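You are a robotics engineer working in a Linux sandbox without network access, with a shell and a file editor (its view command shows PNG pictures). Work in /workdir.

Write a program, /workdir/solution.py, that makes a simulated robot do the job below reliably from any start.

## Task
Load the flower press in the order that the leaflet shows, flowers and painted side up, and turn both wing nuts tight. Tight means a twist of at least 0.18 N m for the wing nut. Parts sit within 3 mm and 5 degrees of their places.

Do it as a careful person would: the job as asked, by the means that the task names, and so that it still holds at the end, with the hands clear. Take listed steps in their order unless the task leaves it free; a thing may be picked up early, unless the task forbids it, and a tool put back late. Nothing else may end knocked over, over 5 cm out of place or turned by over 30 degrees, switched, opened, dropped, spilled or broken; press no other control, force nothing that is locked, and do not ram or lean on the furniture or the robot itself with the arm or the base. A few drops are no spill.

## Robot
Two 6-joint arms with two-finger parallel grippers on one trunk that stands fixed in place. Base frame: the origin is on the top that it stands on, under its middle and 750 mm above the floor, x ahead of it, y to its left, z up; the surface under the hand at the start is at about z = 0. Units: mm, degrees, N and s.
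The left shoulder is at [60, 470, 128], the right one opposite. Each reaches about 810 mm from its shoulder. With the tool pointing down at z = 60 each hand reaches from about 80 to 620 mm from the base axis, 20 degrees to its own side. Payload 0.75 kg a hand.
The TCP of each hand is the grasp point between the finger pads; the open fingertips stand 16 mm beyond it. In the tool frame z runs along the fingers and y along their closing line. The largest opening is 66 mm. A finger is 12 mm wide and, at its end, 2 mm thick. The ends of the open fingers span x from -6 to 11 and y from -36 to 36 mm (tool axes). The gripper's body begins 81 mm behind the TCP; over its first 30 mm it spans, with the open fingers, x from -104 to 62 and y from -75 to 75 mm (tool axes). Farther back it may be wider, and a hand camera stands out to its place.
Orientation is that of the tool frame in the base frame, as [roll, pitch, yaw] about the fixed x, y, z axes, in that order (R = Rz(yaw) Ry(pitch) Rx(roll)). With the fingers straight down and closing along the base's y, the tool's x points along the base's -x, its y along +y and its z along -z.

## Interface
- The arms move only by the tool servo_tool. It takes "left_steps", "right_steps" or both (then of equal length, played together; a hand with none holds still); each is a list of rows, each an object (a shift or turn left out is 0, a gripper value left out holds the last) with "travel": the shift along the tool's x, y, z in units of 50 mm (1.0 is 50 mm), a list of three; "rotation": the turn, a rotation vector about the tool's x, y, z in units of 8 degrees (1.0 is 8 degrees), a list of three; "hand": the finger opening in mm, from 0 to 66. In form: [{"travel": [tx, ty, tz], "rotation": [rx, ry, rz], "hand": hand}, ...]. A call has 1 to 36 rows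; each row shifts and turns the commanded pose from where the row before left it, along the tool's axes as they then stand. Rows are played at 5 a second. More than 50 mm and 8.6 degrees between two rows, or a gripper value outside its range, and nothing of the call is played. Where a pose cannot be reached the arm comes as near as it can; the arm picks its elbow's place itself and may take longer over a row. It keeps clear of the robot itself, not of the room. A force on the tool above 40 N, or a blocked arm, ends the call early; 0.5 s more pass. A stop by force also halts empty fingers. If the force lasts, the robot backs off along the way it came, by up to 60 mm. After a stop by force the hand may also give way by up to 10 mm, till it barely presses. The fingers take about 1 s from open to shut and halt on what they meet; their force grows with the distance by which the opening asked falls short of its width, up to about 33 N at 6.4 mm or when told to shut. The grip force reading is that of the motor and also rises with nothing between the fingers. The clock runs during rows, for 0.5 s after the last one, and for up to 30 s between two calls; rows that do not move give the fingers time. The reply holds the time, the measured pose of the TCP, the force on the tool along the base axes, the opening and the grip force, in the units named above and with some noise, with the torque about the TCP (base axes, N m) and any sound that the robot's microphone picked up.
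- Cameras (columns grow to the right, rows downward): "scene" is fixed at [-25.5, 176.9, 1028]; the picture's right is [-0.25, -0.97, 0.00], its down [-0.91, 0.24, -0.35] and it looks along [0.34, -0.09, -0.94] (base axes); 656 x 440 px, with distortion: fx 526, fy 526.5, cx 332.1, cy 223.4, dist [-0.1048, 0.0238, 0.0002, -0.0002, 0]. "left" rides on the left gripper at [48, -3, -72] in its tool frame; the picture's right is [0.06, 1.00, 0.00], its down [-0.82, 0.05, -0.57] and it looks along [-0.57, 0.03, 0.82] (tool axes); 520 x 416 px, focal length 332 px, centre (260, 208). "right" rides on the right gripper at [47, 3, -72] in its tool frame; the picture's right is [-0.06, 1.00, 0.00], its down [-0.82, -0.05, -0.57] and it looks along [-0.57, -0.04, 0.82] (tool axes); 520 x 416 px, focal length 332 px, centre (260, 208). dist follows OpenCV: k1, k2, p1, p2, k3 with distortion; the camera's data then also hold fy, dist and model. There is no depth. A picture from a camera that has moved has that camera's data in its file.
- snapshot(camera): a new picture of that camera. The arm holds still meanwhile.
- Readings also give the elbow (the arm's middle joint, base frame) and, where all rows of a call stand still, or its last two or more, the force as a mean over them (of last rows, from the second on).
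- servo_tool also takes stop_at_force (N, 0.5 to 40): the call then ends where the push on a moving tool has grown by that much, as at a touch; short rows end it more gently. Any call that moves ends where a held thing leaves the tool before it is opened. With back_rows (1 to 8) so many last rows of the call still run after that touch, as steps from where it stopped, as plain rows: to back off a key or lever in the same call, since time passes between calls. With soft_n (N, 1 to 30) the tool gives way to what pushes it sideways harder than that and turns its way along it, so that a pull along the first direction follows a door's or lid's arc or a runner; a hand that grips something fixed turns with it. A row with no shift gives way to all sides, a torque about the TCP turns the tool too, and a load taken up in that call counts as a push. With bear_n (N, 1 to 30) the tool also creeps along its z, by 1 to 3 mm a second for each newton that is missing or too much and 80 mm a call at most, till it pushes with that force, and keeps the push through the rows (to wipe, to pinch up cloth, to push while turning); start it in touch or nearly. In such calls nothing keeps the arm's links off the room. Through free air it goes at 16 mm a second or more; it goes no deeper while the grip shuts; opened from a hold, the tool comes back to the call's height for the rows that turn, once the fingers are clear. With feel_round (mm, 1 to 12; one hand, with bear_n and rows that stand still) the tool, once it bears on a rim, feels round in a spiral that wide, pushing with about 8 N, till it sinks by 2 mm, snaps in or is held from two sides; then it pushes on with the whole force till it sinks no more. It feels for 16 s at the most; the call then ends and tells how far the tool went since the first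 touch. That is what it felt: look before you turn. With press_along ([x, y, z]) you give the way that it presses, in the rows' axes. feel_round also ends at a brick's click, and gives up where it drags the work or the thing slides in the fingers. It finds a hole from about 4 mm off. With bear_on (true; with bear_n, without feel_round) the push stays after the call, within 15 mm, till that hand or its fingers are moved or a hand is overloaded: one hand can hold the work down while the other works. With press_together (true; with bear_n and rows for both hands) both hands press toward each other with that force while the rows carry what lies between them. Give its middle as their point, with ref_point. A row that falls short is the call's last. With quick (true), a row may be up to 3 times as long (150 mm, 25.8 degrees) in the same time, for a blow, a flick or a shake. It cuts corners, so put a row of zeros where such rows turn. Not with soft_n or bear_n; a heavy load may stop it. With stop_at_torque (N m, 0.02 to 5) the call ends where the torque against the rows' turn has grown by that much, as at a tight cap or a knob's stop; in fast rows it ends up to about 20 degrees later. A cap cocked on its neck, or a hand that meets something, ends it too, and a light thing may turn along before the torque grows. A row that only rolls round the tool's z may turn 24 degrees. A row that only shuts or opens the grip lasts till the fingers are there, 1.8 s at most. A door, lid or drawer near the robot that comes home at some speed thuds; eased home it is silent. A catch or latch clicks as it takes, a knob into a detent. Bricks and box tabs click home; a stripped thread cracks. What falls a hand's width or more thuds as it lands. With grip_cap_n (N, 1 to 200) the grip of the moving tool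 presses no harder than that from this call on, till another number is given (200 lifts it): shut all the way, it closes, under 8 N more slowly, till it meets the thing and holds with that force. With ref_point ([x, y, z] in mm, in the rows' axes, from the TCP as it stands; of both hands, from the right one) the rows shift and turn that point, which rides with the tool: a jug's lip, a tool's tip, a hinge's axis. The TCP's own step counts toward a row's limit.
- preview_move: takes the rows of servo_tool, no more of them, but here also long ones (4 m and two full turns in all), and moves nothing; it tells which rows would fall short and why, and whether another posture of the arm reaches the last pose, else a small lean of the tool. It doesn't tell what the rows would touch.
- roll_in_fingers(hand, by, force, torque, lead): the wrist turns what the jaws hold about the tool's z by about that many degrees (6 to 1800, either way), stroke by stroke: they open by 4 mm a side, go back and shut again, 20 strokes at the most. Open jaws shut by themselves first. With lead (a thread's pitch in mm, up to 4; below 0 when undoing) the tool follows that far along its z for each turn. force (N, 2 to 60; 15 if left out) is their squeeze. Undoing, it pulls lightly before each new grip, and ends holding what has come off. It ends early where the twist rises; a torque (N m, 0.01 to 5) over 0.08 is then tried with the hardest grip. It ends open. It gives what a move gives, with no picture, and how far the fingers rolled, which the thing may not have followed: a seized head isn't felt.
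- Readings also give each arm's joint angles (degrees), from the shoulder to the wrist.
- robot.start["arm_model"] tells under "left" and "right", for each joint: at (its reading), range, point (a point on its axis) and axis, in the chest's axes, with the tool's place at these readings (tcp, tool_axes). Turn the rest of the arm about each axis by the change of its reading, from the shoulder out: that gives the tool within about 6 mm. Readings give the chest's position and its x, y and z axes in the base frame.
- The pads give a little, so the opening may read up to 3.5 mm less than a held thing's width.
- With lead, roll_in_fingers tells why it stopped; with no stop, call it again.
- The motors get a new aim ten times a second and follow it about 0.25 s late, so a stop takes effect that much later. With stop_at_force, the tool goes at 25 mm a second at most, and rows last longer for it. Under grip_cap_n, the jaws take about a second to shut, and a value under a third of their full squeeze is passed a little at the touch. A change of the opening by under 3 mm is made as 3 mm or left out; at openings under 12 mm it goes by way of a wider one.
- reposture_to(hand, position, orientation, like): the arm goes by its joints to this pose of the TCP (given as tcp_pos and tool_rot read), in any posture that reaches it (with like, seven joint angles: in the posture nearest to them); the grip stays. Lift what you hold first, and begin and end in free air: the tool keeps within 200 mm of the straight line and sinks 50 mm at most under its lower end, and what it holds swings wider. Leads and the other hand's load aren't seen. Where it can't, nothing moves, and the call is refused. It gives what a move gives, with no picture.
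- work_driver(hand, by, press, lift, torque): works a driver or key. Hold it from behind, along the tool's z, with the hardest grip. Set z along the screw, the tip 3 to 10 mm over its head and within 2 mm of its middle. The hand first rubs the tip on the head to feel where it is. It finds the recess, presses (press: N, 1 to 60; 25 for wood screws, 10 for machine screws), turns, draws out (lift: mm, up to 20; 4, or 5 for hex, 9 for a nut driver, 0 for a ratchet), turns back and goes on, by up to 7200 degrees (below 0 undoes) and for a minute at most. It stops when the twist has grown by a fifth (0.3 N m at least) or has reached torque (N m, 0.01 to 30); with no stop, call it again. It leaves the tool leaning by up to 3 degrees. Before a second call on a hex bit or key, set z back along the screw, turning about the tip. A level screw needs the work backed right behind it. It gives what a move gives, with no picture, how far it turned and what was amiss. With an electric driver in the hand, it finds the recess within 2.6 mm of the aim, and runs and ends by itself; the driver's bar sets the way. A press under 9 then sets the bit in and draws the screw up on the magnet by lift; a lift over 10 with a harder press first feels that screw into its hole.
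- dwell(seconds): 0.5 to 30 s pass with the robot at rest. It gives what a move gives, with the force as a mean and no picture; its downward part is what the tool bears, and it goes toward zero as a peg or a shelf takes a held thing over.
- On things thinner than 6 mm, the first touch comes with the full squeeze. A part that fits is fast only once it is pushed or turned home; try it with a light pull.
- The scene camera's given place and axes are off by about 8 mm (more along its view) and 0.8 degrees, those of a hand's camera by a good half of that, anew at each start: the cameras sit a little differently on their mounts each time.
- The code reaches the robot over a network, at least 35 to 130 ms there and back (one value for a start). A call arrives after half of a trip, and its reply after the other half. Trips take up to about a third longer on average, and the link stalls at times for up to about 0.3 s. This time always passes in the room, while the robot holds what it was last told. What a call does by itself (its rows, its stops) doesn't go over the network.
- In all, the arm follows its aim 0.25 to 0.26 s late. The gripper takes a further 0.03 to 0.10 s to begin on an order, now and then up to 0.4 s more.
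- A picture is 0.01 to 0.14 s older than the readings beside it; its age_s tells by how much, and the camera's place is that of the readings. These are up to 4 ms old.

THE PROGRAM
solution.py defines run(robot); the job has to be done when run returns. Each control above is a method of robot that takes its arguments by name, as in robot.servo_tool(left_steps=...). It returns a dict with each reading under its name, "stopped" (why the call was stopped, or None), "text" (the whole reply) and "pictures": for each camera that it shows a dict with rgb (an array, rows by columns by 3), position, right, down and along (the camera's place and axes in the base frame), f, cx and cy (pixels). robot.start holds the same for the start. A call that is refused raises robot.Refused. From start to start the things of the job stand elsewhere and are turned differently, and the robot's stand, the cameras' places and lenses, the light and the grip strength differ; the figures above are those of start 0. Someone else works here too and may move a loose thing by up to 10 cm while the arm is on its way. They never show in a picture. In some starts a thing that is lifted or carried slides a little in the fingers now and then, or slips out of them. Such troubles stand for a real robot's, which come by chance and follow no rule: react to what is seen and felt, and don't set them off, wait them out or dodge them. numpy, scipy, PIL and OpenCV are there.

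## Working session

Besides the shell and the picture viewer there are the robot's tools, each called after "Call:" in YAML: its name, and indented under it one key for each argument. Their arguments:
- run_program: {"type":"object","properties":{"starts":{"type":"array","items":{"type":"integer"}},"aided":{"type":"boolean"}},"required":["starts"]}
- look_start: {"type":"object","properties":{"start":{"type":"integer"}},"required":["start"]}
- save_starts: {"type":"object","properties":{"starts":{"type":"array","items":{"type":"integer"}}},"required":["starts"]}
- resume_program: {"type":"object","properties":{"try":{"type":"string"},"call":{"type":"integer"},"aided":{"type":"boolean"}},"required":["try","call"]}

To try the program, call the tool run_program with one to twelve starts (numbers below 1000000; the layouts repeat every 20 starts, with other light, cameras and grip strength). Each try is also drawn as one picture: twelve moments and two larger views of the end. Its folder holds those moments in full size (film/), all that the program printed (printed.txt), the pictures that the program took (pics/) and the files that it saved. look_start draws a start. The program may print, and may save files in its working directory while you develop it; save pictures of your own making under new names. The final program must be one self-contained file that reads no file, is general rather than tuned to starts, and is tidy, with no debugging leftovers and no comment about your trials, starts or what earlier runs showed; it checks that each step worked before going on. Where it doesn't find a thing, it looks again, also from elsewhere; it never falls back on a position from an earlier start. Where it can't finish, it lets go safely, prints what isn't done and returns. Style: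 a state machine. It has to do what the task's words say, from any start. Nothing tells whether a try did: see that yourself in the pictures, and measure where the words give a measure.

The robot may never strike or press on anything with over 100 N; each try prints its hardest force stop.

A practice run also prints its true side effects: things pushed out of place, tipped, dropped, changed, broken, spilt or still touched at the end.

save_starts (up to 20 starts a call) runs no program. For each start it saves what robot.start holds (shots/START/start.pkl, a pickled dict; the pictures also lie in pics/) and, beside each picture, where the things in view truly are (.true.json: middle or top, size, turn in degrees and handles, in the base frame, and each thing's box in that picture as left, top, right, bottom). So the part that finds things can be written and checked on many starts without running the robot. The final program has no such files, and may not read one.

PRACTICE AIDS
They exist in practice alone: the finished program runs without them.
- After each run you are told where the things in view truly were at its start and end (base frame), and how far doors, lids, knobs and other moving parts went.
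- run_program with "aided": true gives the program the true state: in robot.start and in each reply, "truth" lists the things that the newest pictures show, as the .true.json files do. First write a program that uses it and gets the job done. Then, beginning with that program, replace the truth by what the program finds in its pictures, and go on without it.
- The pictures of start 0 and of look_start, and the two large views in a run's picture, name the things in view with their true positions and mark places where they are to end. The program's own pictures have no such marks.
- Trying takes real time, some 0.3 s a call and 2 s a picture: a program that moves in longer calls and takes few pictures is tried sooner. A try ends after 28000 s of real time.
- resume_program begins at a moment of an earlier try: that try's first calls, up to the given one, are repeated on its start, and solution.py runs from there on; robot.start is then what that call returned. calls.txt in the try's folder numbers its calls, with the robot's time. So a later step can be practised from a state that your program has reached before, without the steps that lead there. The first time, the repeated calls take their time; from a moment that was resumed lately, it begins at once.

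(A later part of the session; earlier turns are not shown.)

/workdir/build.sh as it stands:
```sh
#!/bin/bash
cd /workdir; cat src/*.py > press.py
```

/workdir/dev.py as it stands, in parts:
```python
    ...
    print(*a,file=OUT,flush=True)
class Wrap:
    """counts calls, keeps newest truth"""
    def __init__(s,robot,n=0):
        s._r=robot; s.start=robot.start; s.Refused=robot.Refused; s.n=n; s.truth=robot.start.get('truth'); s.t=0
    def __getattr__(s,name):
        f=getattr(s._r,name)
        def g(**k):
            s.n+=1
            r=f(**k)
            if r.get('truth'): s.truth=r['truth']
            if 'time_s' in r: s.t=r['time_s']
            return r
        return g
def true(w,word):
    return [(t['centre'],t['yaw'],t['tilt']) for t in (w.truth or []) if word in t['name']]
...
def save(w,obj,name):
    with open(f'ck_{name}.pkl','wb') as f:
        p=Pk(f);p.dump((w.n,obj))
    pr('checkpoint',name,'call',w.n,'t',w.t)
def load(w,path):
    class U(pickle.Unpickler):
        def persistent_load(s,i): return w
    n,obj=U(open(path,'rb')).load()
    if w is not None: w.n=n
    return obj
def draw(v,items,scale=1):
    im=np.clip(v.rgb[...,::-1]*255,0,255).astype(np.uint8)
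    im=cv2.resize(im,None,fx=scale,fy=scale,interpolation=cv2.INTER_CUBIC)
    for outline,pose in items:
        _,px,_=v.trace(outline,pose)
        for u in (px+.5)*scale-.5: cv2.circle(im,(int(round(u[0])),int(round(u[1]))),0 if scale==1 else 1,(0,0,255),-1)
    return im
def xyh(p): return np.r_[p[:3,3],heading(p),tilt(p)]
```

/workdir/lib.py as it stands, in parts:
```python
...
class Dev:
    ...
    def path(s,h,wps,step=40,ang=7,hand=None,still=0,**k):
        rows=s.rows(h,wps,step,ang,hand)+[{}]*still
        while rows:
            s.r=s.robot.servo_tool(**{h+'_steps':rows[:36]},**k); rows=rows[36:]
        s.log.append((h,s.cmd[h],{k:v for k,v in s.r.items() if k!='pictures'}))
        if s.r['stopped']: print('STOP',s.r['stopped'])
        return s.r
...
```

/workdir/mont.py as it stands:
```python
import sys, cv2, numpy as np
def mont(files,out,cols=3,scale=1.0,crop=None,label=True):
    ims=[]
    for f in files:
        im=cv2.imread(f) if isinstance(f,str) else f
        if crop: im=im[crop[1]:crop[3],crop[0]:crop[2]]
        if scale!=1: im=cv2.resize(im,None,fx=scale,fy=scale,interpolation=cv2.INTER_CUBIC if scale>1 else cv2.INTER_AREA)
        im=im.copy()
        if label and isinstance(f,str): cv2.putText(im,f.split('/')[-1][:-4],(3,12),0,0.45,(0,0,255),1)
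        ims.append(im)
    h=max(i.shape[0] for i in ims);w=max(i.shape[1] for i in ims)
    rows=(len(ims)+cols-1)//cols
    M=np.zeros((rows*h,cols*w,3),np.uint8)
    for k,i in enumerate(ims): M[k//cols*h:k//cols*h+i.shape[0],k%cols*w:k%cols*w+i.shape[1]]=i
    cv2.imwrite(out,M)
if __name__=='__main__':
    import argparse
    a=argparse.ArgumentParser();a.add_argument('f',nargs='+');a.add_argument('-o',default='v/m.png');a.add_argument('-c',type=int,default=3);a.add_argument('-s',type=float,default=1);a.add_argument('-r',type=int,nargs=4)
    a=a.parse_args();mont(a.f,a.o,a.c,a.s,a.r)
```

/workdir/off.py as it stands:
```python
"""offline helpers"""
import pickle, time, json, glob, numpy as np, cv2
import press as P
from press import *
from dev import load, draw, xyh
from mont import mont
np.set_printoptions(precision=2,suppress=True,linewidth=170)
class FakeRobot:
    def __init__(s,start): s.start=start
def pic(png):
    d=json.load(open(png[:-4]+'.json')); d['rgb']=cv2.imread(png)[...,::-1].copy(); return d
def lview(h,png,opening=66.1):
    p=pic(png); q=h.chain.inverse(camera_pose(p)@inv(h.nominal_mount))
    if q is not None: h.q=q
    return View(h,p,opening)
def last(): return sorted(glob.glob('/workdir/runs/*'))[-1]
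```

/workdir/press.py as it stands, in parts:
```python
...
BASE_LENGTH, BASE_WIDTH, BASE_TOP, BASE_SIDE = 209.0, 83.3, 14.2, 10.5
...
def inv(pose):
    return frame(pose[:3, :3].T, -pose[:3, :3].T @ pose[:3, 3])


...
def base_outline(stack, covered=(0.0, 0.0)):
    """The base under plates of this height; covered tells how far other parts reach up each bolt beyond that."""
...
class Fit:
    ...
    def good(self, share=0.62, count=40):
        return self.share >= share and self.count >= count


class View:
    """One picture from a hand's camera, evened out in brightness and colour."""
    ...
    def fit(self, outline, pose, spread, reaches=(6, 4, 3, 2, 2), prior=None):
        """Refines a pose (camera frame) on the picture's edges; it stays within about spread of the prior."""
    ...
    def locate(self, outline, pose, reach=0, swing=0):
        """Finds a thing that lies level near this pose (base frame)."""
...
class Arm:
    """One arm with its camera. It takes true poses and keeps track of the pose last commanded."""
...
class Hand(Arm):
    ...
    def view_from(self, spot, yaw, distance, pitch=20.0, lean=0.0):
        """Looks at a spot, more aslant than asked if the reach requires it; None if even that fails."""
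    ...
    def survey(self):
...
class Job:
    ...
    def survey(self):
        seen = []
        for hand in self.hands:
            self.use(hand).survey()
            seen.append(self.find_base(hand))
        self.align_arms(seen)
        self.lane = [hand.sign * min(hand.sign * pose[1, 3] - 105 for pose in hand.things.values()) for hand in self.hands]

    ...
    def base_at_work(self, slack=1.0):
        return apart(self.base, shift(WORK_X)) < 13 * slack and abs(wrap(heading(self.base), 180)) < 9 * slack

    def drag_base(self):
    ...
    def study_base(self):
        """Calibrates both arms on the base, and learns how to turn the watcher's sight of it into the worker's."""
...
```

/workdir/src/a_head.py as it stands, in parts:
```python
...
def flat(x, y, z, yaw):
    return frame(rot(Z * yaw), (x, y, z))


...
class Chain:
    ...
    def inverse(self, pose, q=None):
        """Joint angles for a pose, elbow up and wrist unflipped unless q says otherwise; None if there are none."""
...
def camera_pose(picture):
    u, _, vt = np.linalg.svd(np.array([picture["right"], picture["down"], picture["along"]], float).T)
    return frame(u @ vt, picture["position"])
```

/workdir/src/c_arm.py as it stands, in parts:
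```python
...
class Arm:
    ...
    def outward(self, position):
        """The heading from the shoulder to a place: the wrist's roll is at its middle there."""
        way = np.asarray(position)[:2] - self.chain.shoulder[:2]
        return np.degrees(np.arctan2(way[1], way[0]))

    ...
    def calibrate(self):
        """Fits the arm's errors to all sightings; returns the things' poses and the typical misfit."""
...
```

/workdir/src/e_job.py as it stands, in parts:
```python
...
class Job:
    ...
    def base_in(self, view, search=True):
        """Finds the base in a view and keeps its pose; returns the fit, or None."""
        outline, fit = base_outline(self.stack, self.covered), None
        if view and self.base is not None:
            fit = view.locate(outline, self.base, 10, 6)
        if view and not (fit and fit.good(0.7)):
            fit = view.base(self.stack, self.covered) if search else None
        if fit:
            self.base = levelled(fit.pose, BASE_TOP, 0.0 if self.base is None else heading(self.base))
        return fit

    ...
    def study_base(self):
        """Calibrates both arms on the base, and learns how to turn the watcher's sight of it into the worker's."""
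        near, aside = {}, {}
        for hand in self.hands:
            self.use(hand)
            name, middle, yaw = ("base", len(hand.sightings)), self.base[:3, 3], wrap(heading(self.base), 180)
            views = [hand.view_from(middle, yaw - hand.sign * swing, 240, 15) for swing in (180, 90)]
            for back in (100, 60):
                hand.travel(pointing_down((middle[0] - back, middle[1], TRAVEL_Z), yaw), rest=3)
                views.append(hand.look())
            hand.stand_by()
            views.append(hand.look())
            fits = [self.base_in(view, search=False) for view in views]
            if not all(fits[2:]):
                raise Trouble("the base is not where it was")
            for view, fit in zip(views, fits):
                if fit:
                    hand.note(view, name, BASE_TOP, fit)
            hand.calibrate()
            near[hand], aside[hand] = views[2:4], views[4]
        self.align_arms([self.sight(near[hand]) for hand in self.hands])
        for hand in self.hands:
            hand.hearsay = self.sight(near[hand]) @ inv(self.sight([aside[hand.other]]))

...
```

View /workdir/v/m.png

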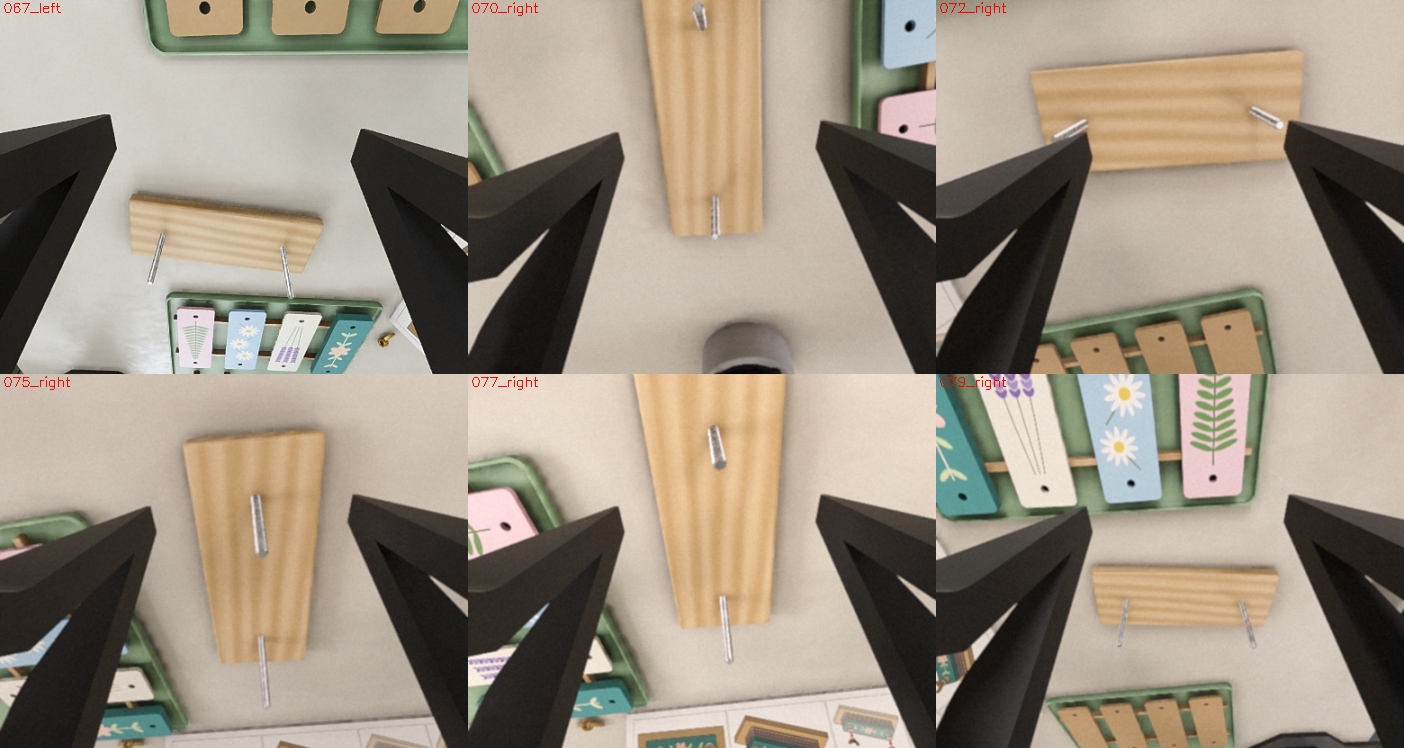

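```bash
cd /workdir && cat > t7.py <<'E'
from off import *
J=load(None,'runs/018_start0/ck_ready.pkl')
h=J.right; ims=[]
for n in (75,77,79):
    v=lview(h,f'runs/019_start0/pics/{n:03d}_right.png')
    f=v.locate(base_outline(0),flat(274,-3,BASE_TOP,-5),10,6)
    print(n,xyh(f.pose),f.share,f.count)
    ims.append(draw(v,[(base_outline(0),f.seen)],2))
cv2.imwrite('v/m.png',np.hstack([ims[2][350:700,250:850],ims[1][350:700,250:850]]))
E
python3 t7.py
```

```text
75 [271.24  -4.79  12.96  -5.37   0.4 ] 0.8981481481481481 194
77 [270.54  -4.9   13.35  -5.45   0.27] 0.9289340101522843 183
79 [271.24  -4.81  12.95  -5.53   0.13] 0.9074074074074074 196
```

View /workdir/v/m.png

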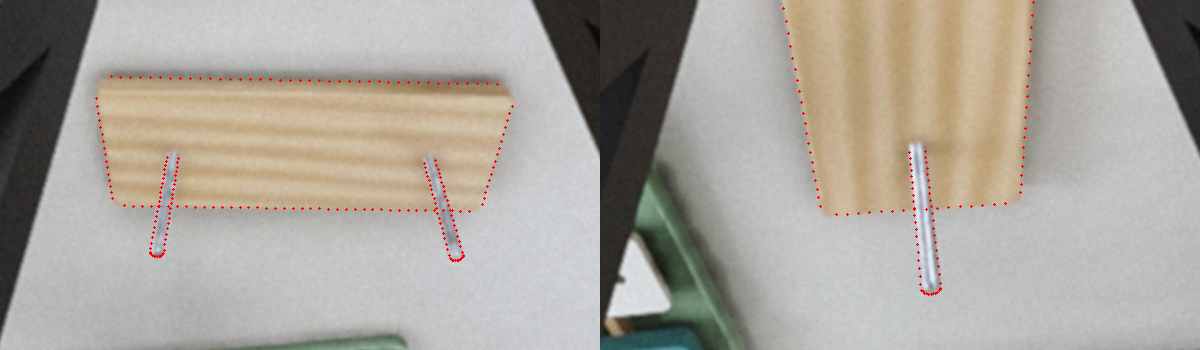

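```bash
cd /workdir && df -h . | tail -1; python3 - <<'E'
s=open('dev.py').read()
s=s.replace('''            r=f(**k)
''','''            try: r=f(**k)
            except s.Refused as e:
                rec((name,k,'refused '+str(e))); raise
            rec((name,k,strip(r)))
''').replace("class Wrap:",'''REC=None
def strip(r):
    r=dict(r)
    if 'pictures' in r: r['pictures']={c:{a:b for a,b in p.items() if a!='rgb'} for c,p in r['pictures'].items()}
    return r
def rec(x):
    global REC
    if REC is None: REC=open('rec.pkl','wb')
    pickle.dump(x,REC); REC.flush()
class Wrap:''').replace("s.truth=robot.start.get('truth'); s.t=0","s.truth=robot.start.get('truth'); s.t=0\n        pickle.dump(robot.start,open('start.pkl','wb'))")
open('dev.py','w').write(s)
open('off.py','a').write('''
class End(BaseException): pass
def records(d):
    out=[]
    with open(d+'/rec.pkl','rb') as f:
        while True:
            try: out.append(pickle.load(f))
            except EOFError: return out
class Replay:
    """gives back the recorded replies of a run, with its pictures"""
    class Refused(Exception): pass
    def __init__(s,d,n0=0):
        s.start=pickle.load(open(d+'/start.pkl','rb')); s.recs=records(d); s.i=0; s.n=n0; s.truth=s.start.get('truth'); s.t=0
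        pngs=[p for p in sorted(glob.glob(d+'/pics/*.png'))]
        ns=sum(r[0]=='snapshot' for r in s.recs); s.pngs=pngs[len(pngs)-ns:]; s.k=0
    def __getattr__(s,name):
        def g(**k):
            if s.i>=len(s.recs): raise End('recording over')
            n,a,r=s.recs[s.i]; s.i+=1; s.n+=1
            if n!=name: raise End(f'diverged at {s.n}: {name} for {n}')
            if isinstance(r,str): raise s.Refused(r)
            if name=='snapshot':
                s.png=s.pngs[s.k]; s.k+=1
                r['pictures'][a['camera']]['rgb']=cv2.imread(s.png)[...,::-1].copy()
            if r.get('truth'): s.truth=r['truth']
            s.t=r.get('time_s',s.t)
            return r
        return g
''')
E
cat > t7.py <<'E'
from off import *
start=pickle.load(open('shots/0/start.pkl','rb'))
pngs=sorted(glob.glob('runs/019_start0/pics/*.png'))[3:]
class R: pass
r=R(); r.start=start
J=Job(r)
def play(s,rows,**o): s.q=s.chain.inverse(s.aim,s.q) if s.chain.inverse(s.aim,s.q) is not None else s.q
Arm.play=play
Arm.grip=lambda s,o,f=0: 5
def picture(side):
    p=pngs.pop(0); assert side in p; print(p[-14:]); return pic(p)
J.link.picture=picture
def look(s):
    p=s.link.picture(s.side); s.q=s.chain.inverse(camera_pose(p)@inv(s.nominal_mount),s.q); return View(s,p,66.1)
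Arm.look=look
ol=View.locate
def loc(s,o,p,*a):
    f=ol(s,o,p,*a)
    if len(pngs)<5: print('   ',s.arm.doubt,xyh(p),xyh(f.pose),f.share,f.count)
    return f
View.locate=loc
J.survey()
for i in range(7):
    if J.base_at_work(): break
    J.drag_base()
J.study_base()
E
python3 t7.py 2>&1 | tail -22
```

```text
/dev/vda        252G  2.5G   79G   4% /
s/065_left.png
s/067_left.png
/070_right.png
/072_right.png
/075_right.png
/077_right.png
/079_right.png
    1.0206207261596576 [272.39  -1.93  14.2   -6.16   0.  ] [274.3   -7.47  12.4   -5.04   0.22] 0.9055555555555556 163
    1.0206207261596576 [274.3   -7.47  14.2   -5.04   0.  ] [274.01  -6.8   11.98  -4.88   0.15] 0.7570621468926554 134
    1.0206207261596576 [274.01  -6.8   14.2   -4.88   0.  ] [271.5   -6.63  11.59  -5.14   0.36] 0.7685185185185185 166
    1.0206207261596576 [271.5   -6.63  14.2   -5.14   0.  ] [271.35  -7.15  11.59  -5.2    0.35] 0.8121827411167513 160
    1.0206207261596576 [271.35  -7.15  14.2   -5.2    0.  ] [271.39  -7.23  12.59  -5.09   0.22] 0.9120370370370371 197
    1.0206207261596576 [271.39  -7.23  14.2   -5.09   0.  ] [272.58  -2.57  14.77  -5.73   0.05] 0.9493087557603687 206
    1.0206207261596576 [272.58  -2.57  14.2   -5.73   0.  ] [272.63  -2.25  14.45  -5.71   0.02] 0.9642857142857143 189
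    1.0206207261596576 [272.63  -2.25  14.2   -5.71   0.  ] [273.22  -6.18  12.83  -5.5    0.37] 0.8888888888888888 192
    1.0206207261596576 [273.22  -6.18  14.2   -5.5    0.  ] [272.47  -6.37  13.24  -5.57   0.25] 0.9238578680203046 182
    1.0206207261596576 [270.73  -5.31  14.2   -5.27   0.  ] [270.7   -3.41  14.77  -5.95   0.05] 0.9493087557603687 206
    1.0206207261596576 [270.7   -3.41  14.2   -5.95   0.  ] [270.74  -3.09  14.45  -5.94   0.02] 0.9693877551020408 190
    1.0206207261596576 [270.74  -3.09  14.2   -5.94   0.  ] [270.48  -5.24  12.99  -5.34   0.16] 0.9259259259259259 200
    1.0206207261596576 [270.48  -5.24  14.2   -5.34   0.  ] [271.1   -5.22  12.86  -5.23   0.37] 0.8981481481481481 194
    1.0206207261596576 [271.1   -5.22  14.2   -5.23   0.  ] [270.34  -5.4   13.25  -5.31   0.25] 0.9238578680203046 182
    1.0206207261596576 [270.34  -5.4   14.2   -5.31   0.  ] [271.    -2.61  14.89  -5.93   0.12] 0.8425925925925926 182
```

```bash
cd /workdir && python3 - <<'E'
s=open('src/e_job.py').read()
s=s.replace('''            fits = [self.base_in(view, search=False) for view in views]
''','''            hand.doubt = 3.0
            fits = [self.base_in(view, search=False) for view in views]
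''').replace('''            hand.calibrate()
            near[hand]''','''            hand.calibrate()
            hand.doubt = 1.0
            near[hand]''').replace("if view and not (fit and fit.good(0.7)):","if view and not (fit and fit.good(0.66)):")
open('src/e_job.py','w').write(s)
E
./build.sh
cd runs/019_start6/pics; python3 ../../../mont.py 006_left.png 009_left.png 012_left.png 028_right.png 031_right.png 034_right.png -o ../../../v/m.png -c 3 -s 1
```

```text
[ WARN:0@0.033] global loadsave.cpp:275 findDecoder imread_('028_right.png'): can't open/read file: check file path/integrity
Traceback (most recent call last):
  File "/workdir/runs/019_start6/pics/../../../mont.py", line 19, in <module>
    a=a.parse_args();mont(a.f,a.o,a.c,a.s,a.r)
                     ~~~~^^^^^^^^^^^^^^^^^^^^^
  File "/workdir/runs/019_start6/pics/../../../mont.py", line 8, in mont
    im=im.copy()
       ^^^^^^^
AttributeError: 'NoneType' object has no attribute 'copy'
```

View /workdir/v/m.png

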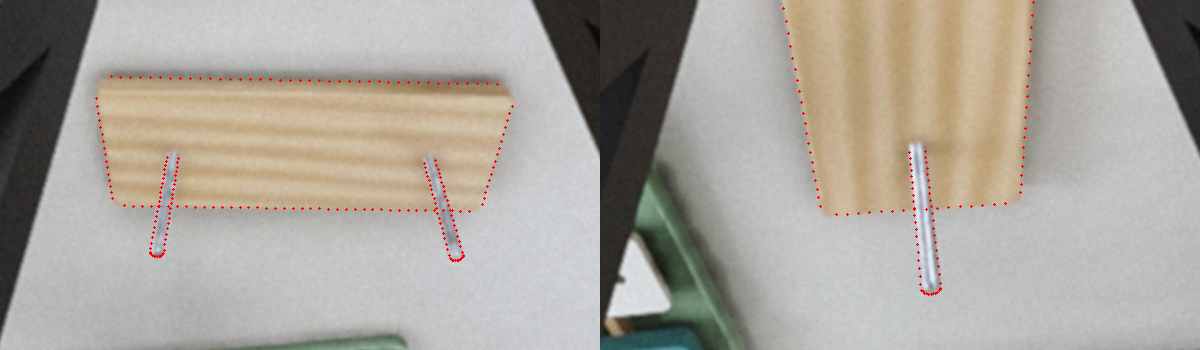

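```bash
cd /workdir; python3 mont.py $(ls runs/019_start6/pics/*left.png | sed -n '3,5p') $(ls runs/019_start6/pics/*right.png | sed -n '3,5p') -o v/m.png -c 3 -s 1; python3 - <<'E'
import json,glob
for s in range(20):
    seen={}
    for f in sorted(glob.glob(f'shots/{s}/pics/*.true.json')):
        t=json.load(open(f)); t=t if isinstance(t,list) else t.get('things',t)
        for a in t:
            if any(k in a['name'] for k in ('spacer','tray','leaf')): seen[(a['name'],tuple(a['centre']))]=a
    print(s,[(a['name'][:6],[round(x) for x in a['centre']],round(a['tilt']) if 'spac' in a['name'] else round(a['yaw'])) for a in seen.values()])
E
```

```text
0 [('bobbin', [344, 447, 12], 0), ('bobbin', [390, 429, 12], 0), ('blotte', [357, -255, 9], -90)]
1 [('bobbin', [386, 401, 7], 0), ('bobbin', [310, 334, 12], 0), ('blotte', [351, -328, 9], -90), ('card t', [334, 249, 7], -91)]
2 [('bobbin', [297, 450, 12], 0), ('bobbin', [429, 502, 7], 0), ('blotte', [357, -255, 9], -90)]
3 [('bobbin', [465, 400, 7], 0), ('bobbin', [386, 370, 12], 0), ('blotte', [357, -355, 9], -90)]
4 [('bobbin', [293, 418, 12], 0), ('bobbin', [377, 435, 12], 0), ('card t', [357, 326, 7], -88)]
5 [('bobbin', [290, 449, 12], 0), ('bobbin', [401, 465, 12], 0), ('blotte', [357, -255, 9], -90), ('card t', [343, 350, 7], -94)]
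6 [('bobbin', [336, 476, 12], 0), ('bobbin', [379, 490, 12], 0), ('blotte', [352, -249, 9], -92)]
7 [('bobbin', [287, 350, 12], 0), ('bobbin', [344, 340, 12], 0), ('card t', [346, 254, 7], -91)]
8 [('bobbin', [328, 390, 12], 0), ('bobbin', [332, 348, 12], 0), ('blotte', [357, -305, 9], -90), ('card t', [334, 271, 7], -83)]
9 [('bobbin', [294, 340, 12], 0), ('bobbin', [374, 400, 7], 0), ('blotte', [359, -331, 9], -91)]
10 [('bobbin', [298, 352, 12], 0), ('bobbin', [388, 370, 12], 0), ('card t', [348, 252, 7], -96)]
11 [('bobbin', [340, 448, 12], 0), ('bobbin', [293, 501, 7], 0), ('blotte', [357, -255, 9], -90)]
12 [('bobbin', [299, 399, 12], 0), ('bobbin', [341, 380, 12], 0), ('blotte', [357, -355, 9], -90)]
13 [('bobbin', [297, 450, 12], 0), ('bobbin', [374, 500, 7], 0), ('blotte', [357, -255, 9], -90)]
14 [('bobbin', [335, 380, 12], 0), ('card t', [354, 261, 7], -90), ('press ', [630, -50, 133], -90)]
15 [('bobbin', [345, 402, 7], 0), ('bobbin', [414, 400, 7], 0), ('blotte', [355, -362, 9], -87)]
16 [('bobbin', [290, 411, 12], 0), ('bobbin', [344, 429, 12], 0), ('blotte', [357, -255, 9], -90)]
17 [('bobbin', [291, 335, 12], 0), ('bobbin', [392, 358, 12], 0), ('blotte', [358, -367, 9], -89)]
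18 [('bobbin', [295, 352, 12], 0), ('bobbin', [346, 369, 12], 0), ('card t', [347, 252, 7], -95)]
19 [('bobbin', [295, 361, 12], 0), ('bobbin', [375, 356, 12], 0), ('card t', [349, 263, 7], -94)]
```

View /workdir/v/m.png

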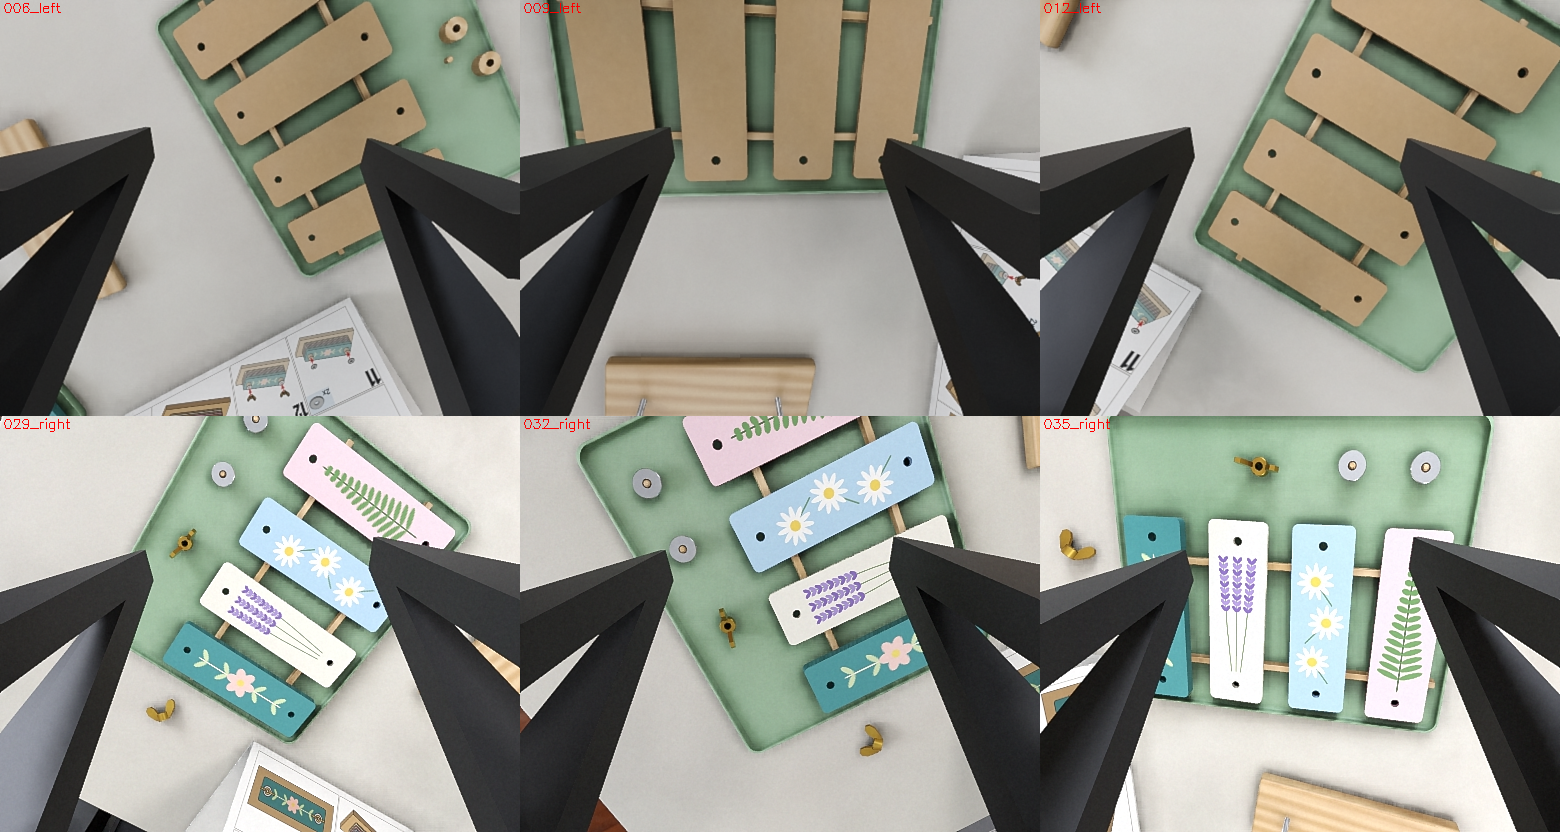

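```bash
cd /workdir && cat > solution.py <<'E'
import sys; sys.path.insert(0,'/workdir')
from exp1 import *
def run(robot):
    w=Wrap(robot)
    J=Job(w); data=[]
    for h,spots in ((J.left,[(350,420),(450,400)]),(J.right,[(300,-400),(430,-420),(540,-420),(540,-270)])):
        J.use(h).survey(); seen={}
        for x,y in spots:
            v=h.view_from((x,y,10),h.outward((x,y)),270,20)
            if v:
                data.append(('over',v,w.truth))
                for t in w.truth:
                    if any(k in t['name'] for k in (('spacer',) if h.sign>0 else ('nut','washer'))): seen[tuple(t['centre'])]=t
        for c,t in seen.items():
            for sw in ((0,70,-70) if 'nut' in t['name'] else (0,)):
                if c[0]>480 and sw>0 and c[1]>-380: sw=-35
                v=h.view_from(c,h.outward(c)+sw,160,20)
                if v: data.append((t,v,w.truth))
    for _,v,_ in data: v.lab=v.rgb=v.red=v.blue=v.bright=v.free=None
    save(w,(J,data),'small')
E
```

```text
(no output)
```

Call:
run_program:
  starts: [0,1,9,10,11,12,15,16]
  aided: true

```text
start 0: the program crashed; ended at 110 s after 56 calls; force stops 0; side effects: none; picture: runs/020_start0/film.png
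truly, at the start (base frame, mm): flower press base middle [343.0, -36.0, 41.0], turned 4.0 degrees; corrugated card middle [241.0, 291.0, 16.0], turned -84.0 degrees; lavender blotter middle [395.0, -220.0, 16.0], turned -91.0 degrees; corrugated card middle [315.0, 297.0, 16.0], turned -85.0 degrees; fern blotter middle [245.0, -220.0, 16.0], turned -90.0 degrees; corrugated card middle [391.0, 304.0, 16.0], turned -86.0 degrees; daisy blotter middle [319.0, -220.0, 16.0], turned -89.0 degrees; corrugated card middle [464.0, 310.0, 16.0], turned -87.0 degrees; painted top board middle [469.0, -220.0, 19.0], turned -90.0 degrees; bobbin spacer middle [344.0, 447.0, 12.0], turned -91.0 degrees; washer middle [247.0, -350.0, 15.0], turned -90.0 degrees; bobbin spacer middle [390.0, 429.0, 12.0], turned 105.0 degrees; washer middle [302.0, -350.0, 15.0], turned -90.0 degrees; wing nut middle [356.0, -377.0, 12.0], turned -28.0 degrees; wing nut middle [549.0, -217.0, 6.0], turned 83.0 degrees; blotter tray middle [357.0, -255.0, 9.0], turned -90.0 degrees
truly, at the end (base frame, mm): flower press base middle [343.0, -36.0, 41.0], turned 4.0 degrees; corrugated card middle [241.0, 291.0, 16.0], turned -84.0 degrees; lavender blotter middle [395.0, -220.0, 16.0], turned -91.0 degrees; corrugated card middle [315.0, 297.0, 16.0], turned -85.0 degrees; fern blotter middle [245.0, -220.0, 16.0], turned -90.0 degrees; corrugated card middle [391.0, 304.0, 16.0], turned -86.0 degrees; daisy blotter middle [319.0, -220.0, 16.0], turned -89.0 degrees; corrugated card middle [464.0, 310.0, 16.0], turned -87.0 degrees; painted top board middle [469.0, -220.0, 19.0], turned -90.0 degrees; bobbin spacer middle [344.0, 447.0, 12.0], turned -91.0 degrees; washer middle [247.0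, -350.0, 15.0], turned -90.0 degrees; bobbin spacer middle [390.0, 429.0, 12.0], turned 105.0 degrees; washer middle [302.0, -350.0, 15.0], turned -90.0 degrees; wing nut middle [356.0, -377.0, 12.0], turned -28.0 degrees; wing nut middle [549.0, -217.0, 6.0], turned 83.0 degrees; blotter tray middle [357.0, -255.0, 9.0], turned -90.0 degrees
Traceback (most recent call last):
  File "solution.py", line 17, in run
    v=h.view_from(c,h.outward(c)+sw,160,20)
  File "/workdir/press.py", line 842, in view_from
    self.travel(pose, rest=2)
    ~~~~~~~~~~~^^^^^^^^^^^^^^
  File "/workdir/press.py", line 679, in travel
    if self.move(*ways, pose, **options):
       ~~~~~~~~~^^^^^^^^^^^^^^^^^^^^^^^^
  File "/workdir/press.py", line 667, in move
    path += self.line(path[-1], pose, step)
            ~~~~~~~~~^^^^^^^^^^^^^^^^^^^^^^
  File "/workdir/press.py", line 653, in line
    raise Trouble(f"the {self.side} hand cannot reach {np.round(pose[:3, 3])}")
press.Trouble: the right hand cannot reach [ 543. -213.  125.]

start 1: the program ran to its end; ended at 119 s after 62 calls; force stops 0; side effects: none; picture: runs/020_start1/film.png
truly, at the start (base frame, mm): flower press base middle [374.0, -65.0, 41.0], turned -160.0 degrees; corrugated card middle [222.0, 215.0, 16.0], turned -89.0 degrees; lavender blotter middle [389.0, -293.0, 16.0], turned -91.0 degrees; corrugated card middle [296.0, 214.0, 16.0], turned -90.0 degrees; fern blotter middle [239.0, -293.0, 16.0], turned -90.0 degrees; corrugated card middle [372.0, 214.0, 16.0], turned -91.0 degrees; daisy blotter middle [313.0, -293.0, 16.0], turned -89.0 degrees; corrugated card middle [446.0, 213.0, 16.0], turned -92.0 degrees; painted top board middle [463.0, -293.0, 19.0], turned -90.0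 degrees; bobbin spacer middle [386.0, 401.0, 7.0], turned 44.0 degrees; washer middle [241.0, -423.0, 15.0], turned -90.0 degrees; bobbin spacer middle [310.0, 334.0, 12.0], turned -9.0 degrees; washer middle [296.0, -423.0, 15.0], turned -90.0 degrees; wing nut middle [349.0, -449.0, 12.0], turned 108.0 degrees; blotter tray middle [351.0, -328.0, 9.0], turned -90.0 degrees; card tray middle [334.0, 249.0, 7.0], turned -91.0 degrees
truly, at the end (base frame, mm): flower press base middle [374.0, -65.0, 41.0], turned -160.0 degrees; corrugated card middle [222.0, 215.0, 16.0], turned -89.0 degrees; lavender blotter middle [389.0, -293.0, 16.0], turned -91.0 degrees; corrugated card middle [296.0, 214.0, 16.0], turned -90.0 degrees; fern blotter middle [239.0, -293.0, 16.0], turned -90.0 degrees; corrugated card middle [372.0, 214.0, 16.0], turned -91.0 degrees; daisy blotter middle [313.0, -293.0, 16.0], turned -89.0 degrees; corrugated card middle [446.0, 213.0, 16.0], turned -92.0 degrees; painted top board middle [463.0, -293.0, 19.0], turned -90.0 degrees; bobbin spacer middle [386.0, 401.0, 7.0], turned 44.0 degrees; washer middle [241.0, -423.0, 15.0], turned -90.0 degrees; bobbin spacer middle [310.0, 334.0, 12.0], turned -9.0 degrees; washer middle [296.0, -423.0, 15.0], turned -90.0 degrees; wing nut middle [349.0, -449.0, 12.0], turned 108.0 degrees; wing nut middle [501.0, -470.0, 9.0], turned 156.0 degrees; card tray middle [334.0, 249.0, 7.0], turned -91.0 degrees

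start 9: the program ran to its end; ended at 122 s after 62 calls; force stops 0; side effects: none; picture: runs/020_start9/film.png
truly, at the start (base frame, mm): flower press base middle [295.0, -61.0, 41.0], turned 151.0 degrees; corrugated card middle [243.0, 210.0, 16.0], turned -88.0 degrees; lavender blotter middle [398.0, -297.0, 16.0], turned -92.0 degrees; corrugated card middle [317.0, 210.0, 16.0], turned -89.0 degrees; fern blotter middle [248.0, -295.0, 16.0], turned -91.0 degrees; corrugated card middle [393.0, 211.0, 16.0], turned -90.0 degrees; daisy blotter middle [322.0, -296.0, 16.0], turned -90.0 degrees; corrugated card middle [467.0, 212.0, 16.0], turned -91.0 degrees; painted top board middle [472.0, -298.0, 19.0], turned -91.0 degrees; bobbin spacer middle [294.0, 340.0, 12.0], turned -89.0 degrees; washer middle [248.0, -425.0, 15.0], turned -91.0 degrees; bobbin spacer middle [374.0, 400.0, 7.0], turned 81.0 degrees; washer middle [303.0, -426.0, 15.0], turned -91.0 degrees; wing nut middle [378.0, -425.0, 15.0], turned -11.0 degrees; wing nut middle [527.0, -444.0, 8.0], turned -152.0 degrees; blotter tray middle [359.0, -331.0, 9.0], turned -91.0 degrees
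truly, at the end (base frame, mm): flower press base middle [295.0, -61.0, 41.0], turned 151.0 degrees; corrugated card middle [243.0, 210.0, 16.0], turned -88.0 degrees; lavender blotter middle [398.0, -297.0, 16.0], turned -92.0 degrees; corrugated card middle [317.0, 210.0, 16.0], turned -89.0 degrees; fern blotter middle [248.0, -295.0, 16.0], turned -91.0 degrees; corrugated card middle [393.0, 211.0, 16.0], turned -90.0 degrees; daisy blotter middle [322.0, -296.0, 16.0], turned -90.0 degrees; corrugated card middle [467.0, 212.0, 16.0], turned -91.0 degrees; painted top board middle [472.0, -298.0, 19.0], turned -91.0 degrees; bobbin spacer middle [294.0, 340.0, 12.0], turned -89.0 degrees; bobbin spacer middle [374.0, 400.0, 7.0], turned 81.0 degrees; washer middle [303.0, -426.0, 15.0], turned -91.0 degrees; wing nut middle [527.0, -444.0, 8.0], turned -152.0 degrees; card tray middle [355.0, 246.0, 7.0], turned -89.0 degrees; blotter tray middle [359.0, -331.0, 9.0], turned -91.0 degrees; press leaflet middle [630.0, -50.0, 133.0], turned -90.0 degrees

start 10: the program crashed; ended at 111 s after 56 calls; force stops 0; side effects: none; picture: runs/020_start10/film.png
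truly, at the start (base frame, mm): flower press base middle [295.0, -10.0, 41.0], turned -177.0 degrees; corrugated card middle [233.0, 228.0, 16.0], turned -94.0 degrees; lavender blotter middle [395.0, -320.0, 16.0], turned -91.0 degrees; corrugated card middle [307.0, 221.0, 16.0], turned -95.0 degrees; fern blotter middle [245.0, -320.0, 16.0], turned -90.0 degrees; corrugated card middle [383.0, 213.0, 16.0], turned -96.0 degrees; daisy blotter middle [319.0, -320.0, 16.0], turned -89.0 degrees; corrugated card middle [456.0, 206.0, 16.0], turned -97.0 degrees; painted top board middle [469.0, -320.0, 19.0], turned -90.0 degrees; bobbin spacer middle [298.0, 352.0, 12.0], turned -96.0 degrees; washer middle [247.0, -450.0, 15.0], turned -90.0 degrees; bobbin spacer middle [388.0, 370.0, 12.0], turned -41.0 degrees; washer middle [302.0, -450.0, 15.0], turned -90.0 degrees; wing nut middle [377.0, -448.0, 15.0], turned -10.0 degrees; wing nut middle [609.0, -418.0, 6.0], turned 148.0 degrees; card tray middle [348.0, 252.0, 7.0], turned -96.0 degrees
truly, at the end (base frame, mm): flower press base middle [295.0, -10.0, 41.0], turned -177.0 degrees; corrugated card middle [233.0, 228.0, 16.0], turned -94.0 degrees; lavender blotter middle [395.0, -320.0, 16.0], turned -91.0 degrees; corrugated card middle [307.0, 221.0, 16.0], turned -95.0 degrees; fern blotter middle [245.0, -320.0, 16.0], turned -90.0 degrees; corrugated card middle [383.0, 213.0, 16.0], turned -96.0 degrees; daisy blotter middle [319.0, -320.0, 16.0], turned -89.0 degrees; corrugated card middle [456.0, 206.0, 16.0], turned -97.0 degrees; painted top board middle [469.0, -320.0, 19.0], turned -90.0 degrees; bobbin spacer middle [298.0, 352.0, 12.0], turned -96.0 degrees; washer middle [247.0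, -450.0, 15.0], turned -90.0 degrees; bobbin spacer middle [388.0, 370.0, 12.0], turned -41.0 degrees; washer middle [302.0, -450.0, 15.0], turned -90.0 degrees; wing nut middle [377.0, -448.0, 15.0], turned -10.0 degrees; wing nut middle [609.0, -418.0, 6.0], turned 148.0 degrees; blotter tray middle [357.0, -355.0, 9.0], turned -90.0 degrees
Traceback (most recent call last):
  File "solution.py", line 17, in run
    v=h.view_from(c,h.outward(c)+sw,160,20)
  File "/workdir/press.py", line 842, in view_from
    self.travel(pose, rest=2)
    ~~~~~~~~~~~^^^^^^^^^^^^^^
  File "/workdir/press.py", line 679, in travel
    if self.move(*ways, pose, **options):
       ~~~~~~~~~^^^^^^^^^^^^^^^^^^^^^^^^
  File "/workdir/press.py", line 667, in move
    path += self.line(path[-1], pose, step)
            ~~~~~~~~~^^^^^^^^^^^^^^^^^^^^^^
  File "/workdir/press.py", line 653, in line
    raise Trouble(f"the {self.side} hand cannot reach {np.round(pose[:3, 3])}")
press.Trouble: the right hand cannot reach [ 608. -414.  125.]

start 11: the program ran to its end; ended at 121 s after 62 calls; force stops 0; side effects: none; picture: runs/020_start11/film.png
truly, at the start (base frame, mm): flower press base middle [269.0, 21.0, 41.0], turned 122.0 degrees; corrugated card middle [216.0, 313.0, 16.0], turned -93.0 degrees; lavender blotter middle [395.0, -220.0, 16.0], turned -91.0 degrees; corrugated card middle [290.0, 307.0, 16.0], turned -94.0 degrees; fern blotter middle [245.0, -220.0, 16.0], turned -90.0 degrees; corrugated card middle [365.0, 301.0, 16.0], turned -95.0 degrees; daisy blotter middle [319.0, -220.0, 16.0], turned -89.0 degrees; corrugated card middle [439.0, 295.0, 16.0], turned -96.0 degrees; painted top board middle [469.0, -220.0, 19.0], turned -90.0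 degrees; bobbin spacer middle [340.0, 448.0, 12.0], turned 4.0 degrees; washer middle [247.0, -350.0, 15.0], turned -90.0 degrees; bobbin spacer middle [293.0, 501.0, 7.0], turned 178.0 degrees; washer middle [302.0, -350.0, 15.0], turned -90.0 degrees; wing nut middle [400.0, -400.0, 7.0], turned 180.0 degrees; wing nut middle [420.0, -464.0, 7.0], turned -171.0 degrees; blotter tray middle [357.0, -255.0, 9.0], turned -90.0 degrees
truly, at the end (base frame, mm): flower press base middle [269.0, 21.0, 41.0], turned 122.0 degrees; corrugated card middle [216.0, 313.0, 16.0], turned -93.0 degrees; lavender blotter middle [395.0, -220.0, 16.0], turned -91.0 degrees; corrugated card middle [290.0, 307.0, 16.0], turned -94.0 degrees; fern blotter middle [245.0, -220.0, 16.0], turned -90.0 degrees; corrugated card middle [365.0, 301.0, 16.0], turned -95.0 degrees; daisy blotter middle [319.0, -220.0, 16.0], turned -89.0 degrees; corrugated card middle [439.0, 295.0, 16.0], turned -96.0 degrees; bobbin spacer middle [340.0, 448.0, 12.0], turned 4.0 degrees; bobbin spacer middle [293.0, 501.0, 7.0], turned 178.0 degrees; washer middle [302.0, -350.0, 15.0], turned -90.0 degrees; wing nut middle [400.0, -400.0, 7.0], turned 180.0 degrees; wing nut middle [420.0, -464.0, 7.0], turned -171.0 degrees; card tray middle [330.0, 339.0, 7.0], turned -95.0 degrees; blotter tray middle [357.0, -255.0, 9.0], turned -90.0 degrees; press leaflet middle [623.0, 112.0, 133.0], turned -90.0 degrees

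start 12: the program crashed; ended at 113 s after 56 calls; force stops 0; side effects: none; picture: runs/020_start12/film.png
truly, at the start (base frame, mm): flower press base middle [350.0, 10.0, 41.0], turned 46.0 degrees; corrugated card middle [229.0, 277.0, 16.0], turned -97.0 degrees; lavender blotter middle [395.0, -320.0, 16.0], turned -91.0 degrees; corrugated card middle [303.0, 267.0, 16.0], turned -98.0 degrees; fern blotter middle [245.0, -320.0, 16.0], turned -90.0 degrees; corrugated card middle [378.0, 256.0, 16.0], turned -99.0 degrees; daisy blotter middle [319.0, -320.0, 16.0], turned -89.0 degrees; corrugated card middle [451.0, 246.0, 16.0], turned -100.0 degrees; painted top board middle [469.0, -320.0, 19.0], turned -90.0 degrees; bobbin spacer middle [299.0, 399.0, 12.0], turned -98.0 degrees; washer middle [247.0, -450.0, 15.0], turned -90.0 degrees; bobbin spacer middle [341.0, 380.0, 12.0], turned -121.0 degrees; washer middle [302.0, -450.0, 15.0], turned -90.0 degrees; wing nut middle [344.0, -503.0, 12.0], turned -112.0 degrees; wing nut middle [539.0, -329.0, 7.0], turned -64.0 degrees; blotter tray middle [357.0, -355.0, 9.0], turned -90.0 degrees
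truly, at the end (base frame, mm): flower press base middle [350.0, 10.0, 41.0], turned 46.0 degrees; corrugated card middle [229.0, 277.0, 16.0], turned -97.0 degrees; lavender blotter middle [395.0, -320.0, 16.0], turned -91.0 degrees; corrugated card middle [303.0, 267.0, 16.0], turned -98.0 degrees; fern blotter middle [245.0, -320.0, 16.0], turned -90.0 degrees; corrugated card middle [378.0, 256.0, 16.0], turned -99.0 degrees; daisy blotter middle [319.0, -320.0, 16.0], turned -89.0 degrees; corrugated card middle [451.0, 246.0, 16.0], turned -100.0 degrees; painted top board middle [469.0, -320.0, 19.0], turned -90.0 degrees; bobbin spacer middle [299.0, 399.0, 12.0], turned -98.0 degrees; washer middle [247.0, -450.0, 15.0], turned -90.0 degrees; bobbin spacer middle [341.0, 380.0, 12.0], turned -121.0 degrees; washer middle [302.0, -450.0, 15.0], turned -90.0 degrees; wing nut middle [344.0, -503.0, 12.0], turned -112.0 degrees; wing nut middle [539.0, -329.0, 7.0], turned -64.0 degrees; blotter tray middle [357.0, -355.0, 9.0], turned -90.0 degrees
Traceback (most recent call last):
  File "solution.py", line 17, in run
    v=h.view_from(c,h.outward(c)+sw,160,20)
  File "/workdir/press.py", line 842, in view_from
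    self.travel(pose, rest=2)
    ~~~~~~~~~~~^^^^^^^^^^^^^^
  File "/workdir/press.py", line 679, in travel
    if self.move(*ways, pose, **options):
       ~~~~~~~~~^^^^^^^^^^^^^^^^^^^^^^^^
  File "/workdir/press.py", line 667, in move
    path += self.line(path[-1], pose, step)
            ~~~~~~~~~^^^^^^^^^^^^^^^^^^^^^^
  File "/workdir/press.py", line 653, in line
    raise Trouble(f"the {self.side} hand cannot reach {np.round(pose[:3, 3])}")
press.Trouble: the right hand cannot reach [ 549. -329.  125.]

start 15: the program ran to its end; ended at 122 s after 62 calls; force stops 0; side effects: none; picture: runs/020_start15/film.png
truly, at the start (base frame, mm): flower press base middle [391.0, -31.0, 41.0], turned -24.0 degrees; corrugated card middle [245.0, 220.0, 16.0], turned -89.0 degrees; lavender blotter middle [391.0, -325.0, 16.0], turned -88.0 degrees; corrugated card middle [319.0, 220.0, 16.0], turned -90.0 degrees; fern blotter middle [241.0, -333.0, 16.0], turned -87.0 degrees; corrugated card middle [395.0, 220.0, 16.0], turned -91.0 degrees; daisy blotter middle [315.0, -329.0, 16.0], turned -86.0 degrees; corrugated card middle [469.0, 220.0, 16.0], turned -92.0 degrees; painted top board middle [465.0, -321.0, 19.0], turned -87.0 degrees; bobbin spacer middle [345.0, 402.0, 7.0], turned -113.0 degrees; washer middle [250.0, -463.0, 15.0], turned -87.0 degrees; bobbin spacer middle [414.0, 400.0, 7.0], turned 70.0 degrees; washer middle [305.0, -460.0, 15.0], turned -87.0 degrees; wing nut middle [360.0, -455.0, 12.0], turned 111.0 degrees; wing nut middle [490.0, -468.0, 12.0], turned 3.0 degrees; blotter tray middle [355.0, -362.0, 9.0], turned -87.0 degrees
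truly, at the end (base frame, mm): flower press base middle [391.0, -31.0, 41.0], turned -24.0 degrees; corrugated card middle [245.0, 220.0, 16.0], turned -89.0 degrees; lavender blotter middle [391.0, -325.0, 16.0], turned -88.0 degrees; corrugated card middle [319.0, 220.0, 16.0], turned -90.0 degrees; fern blotter middle [241.0, -333.0, 16.0], turned -87.0 degrees; corrugated card middle [395.0, 220.0, 16.0], turned -91.0 degrees; daisy blotter middle [315.0, -329.0, 16.0], turned -86.0 degrees; corrugated card middle [469.0, 220.0, 16.0], turned -92.0 degrees; painted top board middle [465.0, -321.0, 19.0], turned -87.0 degrees; bobbin spacer middle [345.0, 402.0, 7.0], turned -113.0 degrees; washer middle [250.0, -463.0, 15.0], turned -87.0 degrees; bobbin spacer middle [414.0, 400.0, 7.0], turned 70.0 degrees; washer middle [305.0, -460.0, 15.0], turned -87.0 degrees; wing nut middle [360.0, -455.0, 12.0], turned 111.0 degrees; wing nut middle [490.0, -468.0, 12.0], turned 3.0 degrees; blotter tray middle [355.0, -362.0, 9.0], turned -87.0 degrees

start 16: the program ran to its end; ended at 123 s after 62 calls; force stops 0; side effects: none; picture: runs/020_start16/film.png
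truly, at the start (base frame, mm): flower press base middle [386.0, 17.0, 41.0], turned -155.0 degrees; corrugated card middle [244.0, 278.0, 16.0], turned -86.0 degrees; lavender blotter middle [395.0, -220.0, 16.0], turned -91.0 degrees; corrugated card middle [318.0, 282.0, 16.0], turned -87.0 degrees; fern blotter middle [245.0, -220.0, 16.0], turned -90.0 degrees; corrugated card middle [394.0, 286.0, 16.0], turned -88.0 degrees; daisy blotter middle [319.0, -220.0, 16.0], turned -89.0 degrees; corrugated card middle [468.0, 289.0, 16.0], turned -89.0 degrees; painted top board middle [469.0, -220.0, 19.0], turned -90.0 degrees; bobbin spacer middle [290.0, 411.0, 12.0], turned -87.0 degrees; washer middle [247.0, -350.0, 15.0], turned -90.0 degrees; bobbin spacer middle [344.0, 429.0, 12.0], turned 9.0 degrees; washer middle [302.0, -350.0, 15.0], turned -90.0 degrees; wing nut middle [360.0, -397.0, 9.0], turned 124.0 degrees; wing nut middle [425.0, -405.0, 6.0], turned -176.0 degrees; blotter tray middle [357.0, -255.0, 9.0], turned -90.0 degrees
truly, at the end (base frame, mm): flower press base middle [386.0, 17.0, 41.0], turned -155.0 degrees; corrugated card middle [244.0, 278.0, 16.0], turned -86.0 degrees; lavender blotter middle [395.0, -220.0, 16.0], turned -91.0 degrees; corrugated card middle [318.0, 282.0, 16.0], turned -87.0 degrees; fern blotter middle [245.0, -220.0, 16.0], turned -90.0 degrees; corrugated card middle [394.0, 286.0, 16.0], turned -88.0 degrees; daisy blotter middle [319.0, -220.0, 16.0], turned -89.0 degrees; corrugated card middle [468.0, 289.0, 16.0], turned -89.0 degrees; painted top board middle [469.0, -220.0, 19.0], turned -90.0 degrees; bobbin spacer middle [290.0, 411.0, 12.0], turned -87.0 degrees; washer middle [247.0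, -350.0, 15.0], turned -90.0 degrees; bobbin spacer middle [344.0, 429.0, 12.0], turned 9.0 degrees; washer middle [302.0, -350.0, 15.0], turned -90.0 degrees; wing nut middle [360.0, -397.0, 9.0], turned 124.0 degrees; wing nut middle [425.0, -405.0, 6.0], turned -176.0 degrees; blotter tray middle [357.0, -255.0, 9.0], turned -90.0 degrees
```

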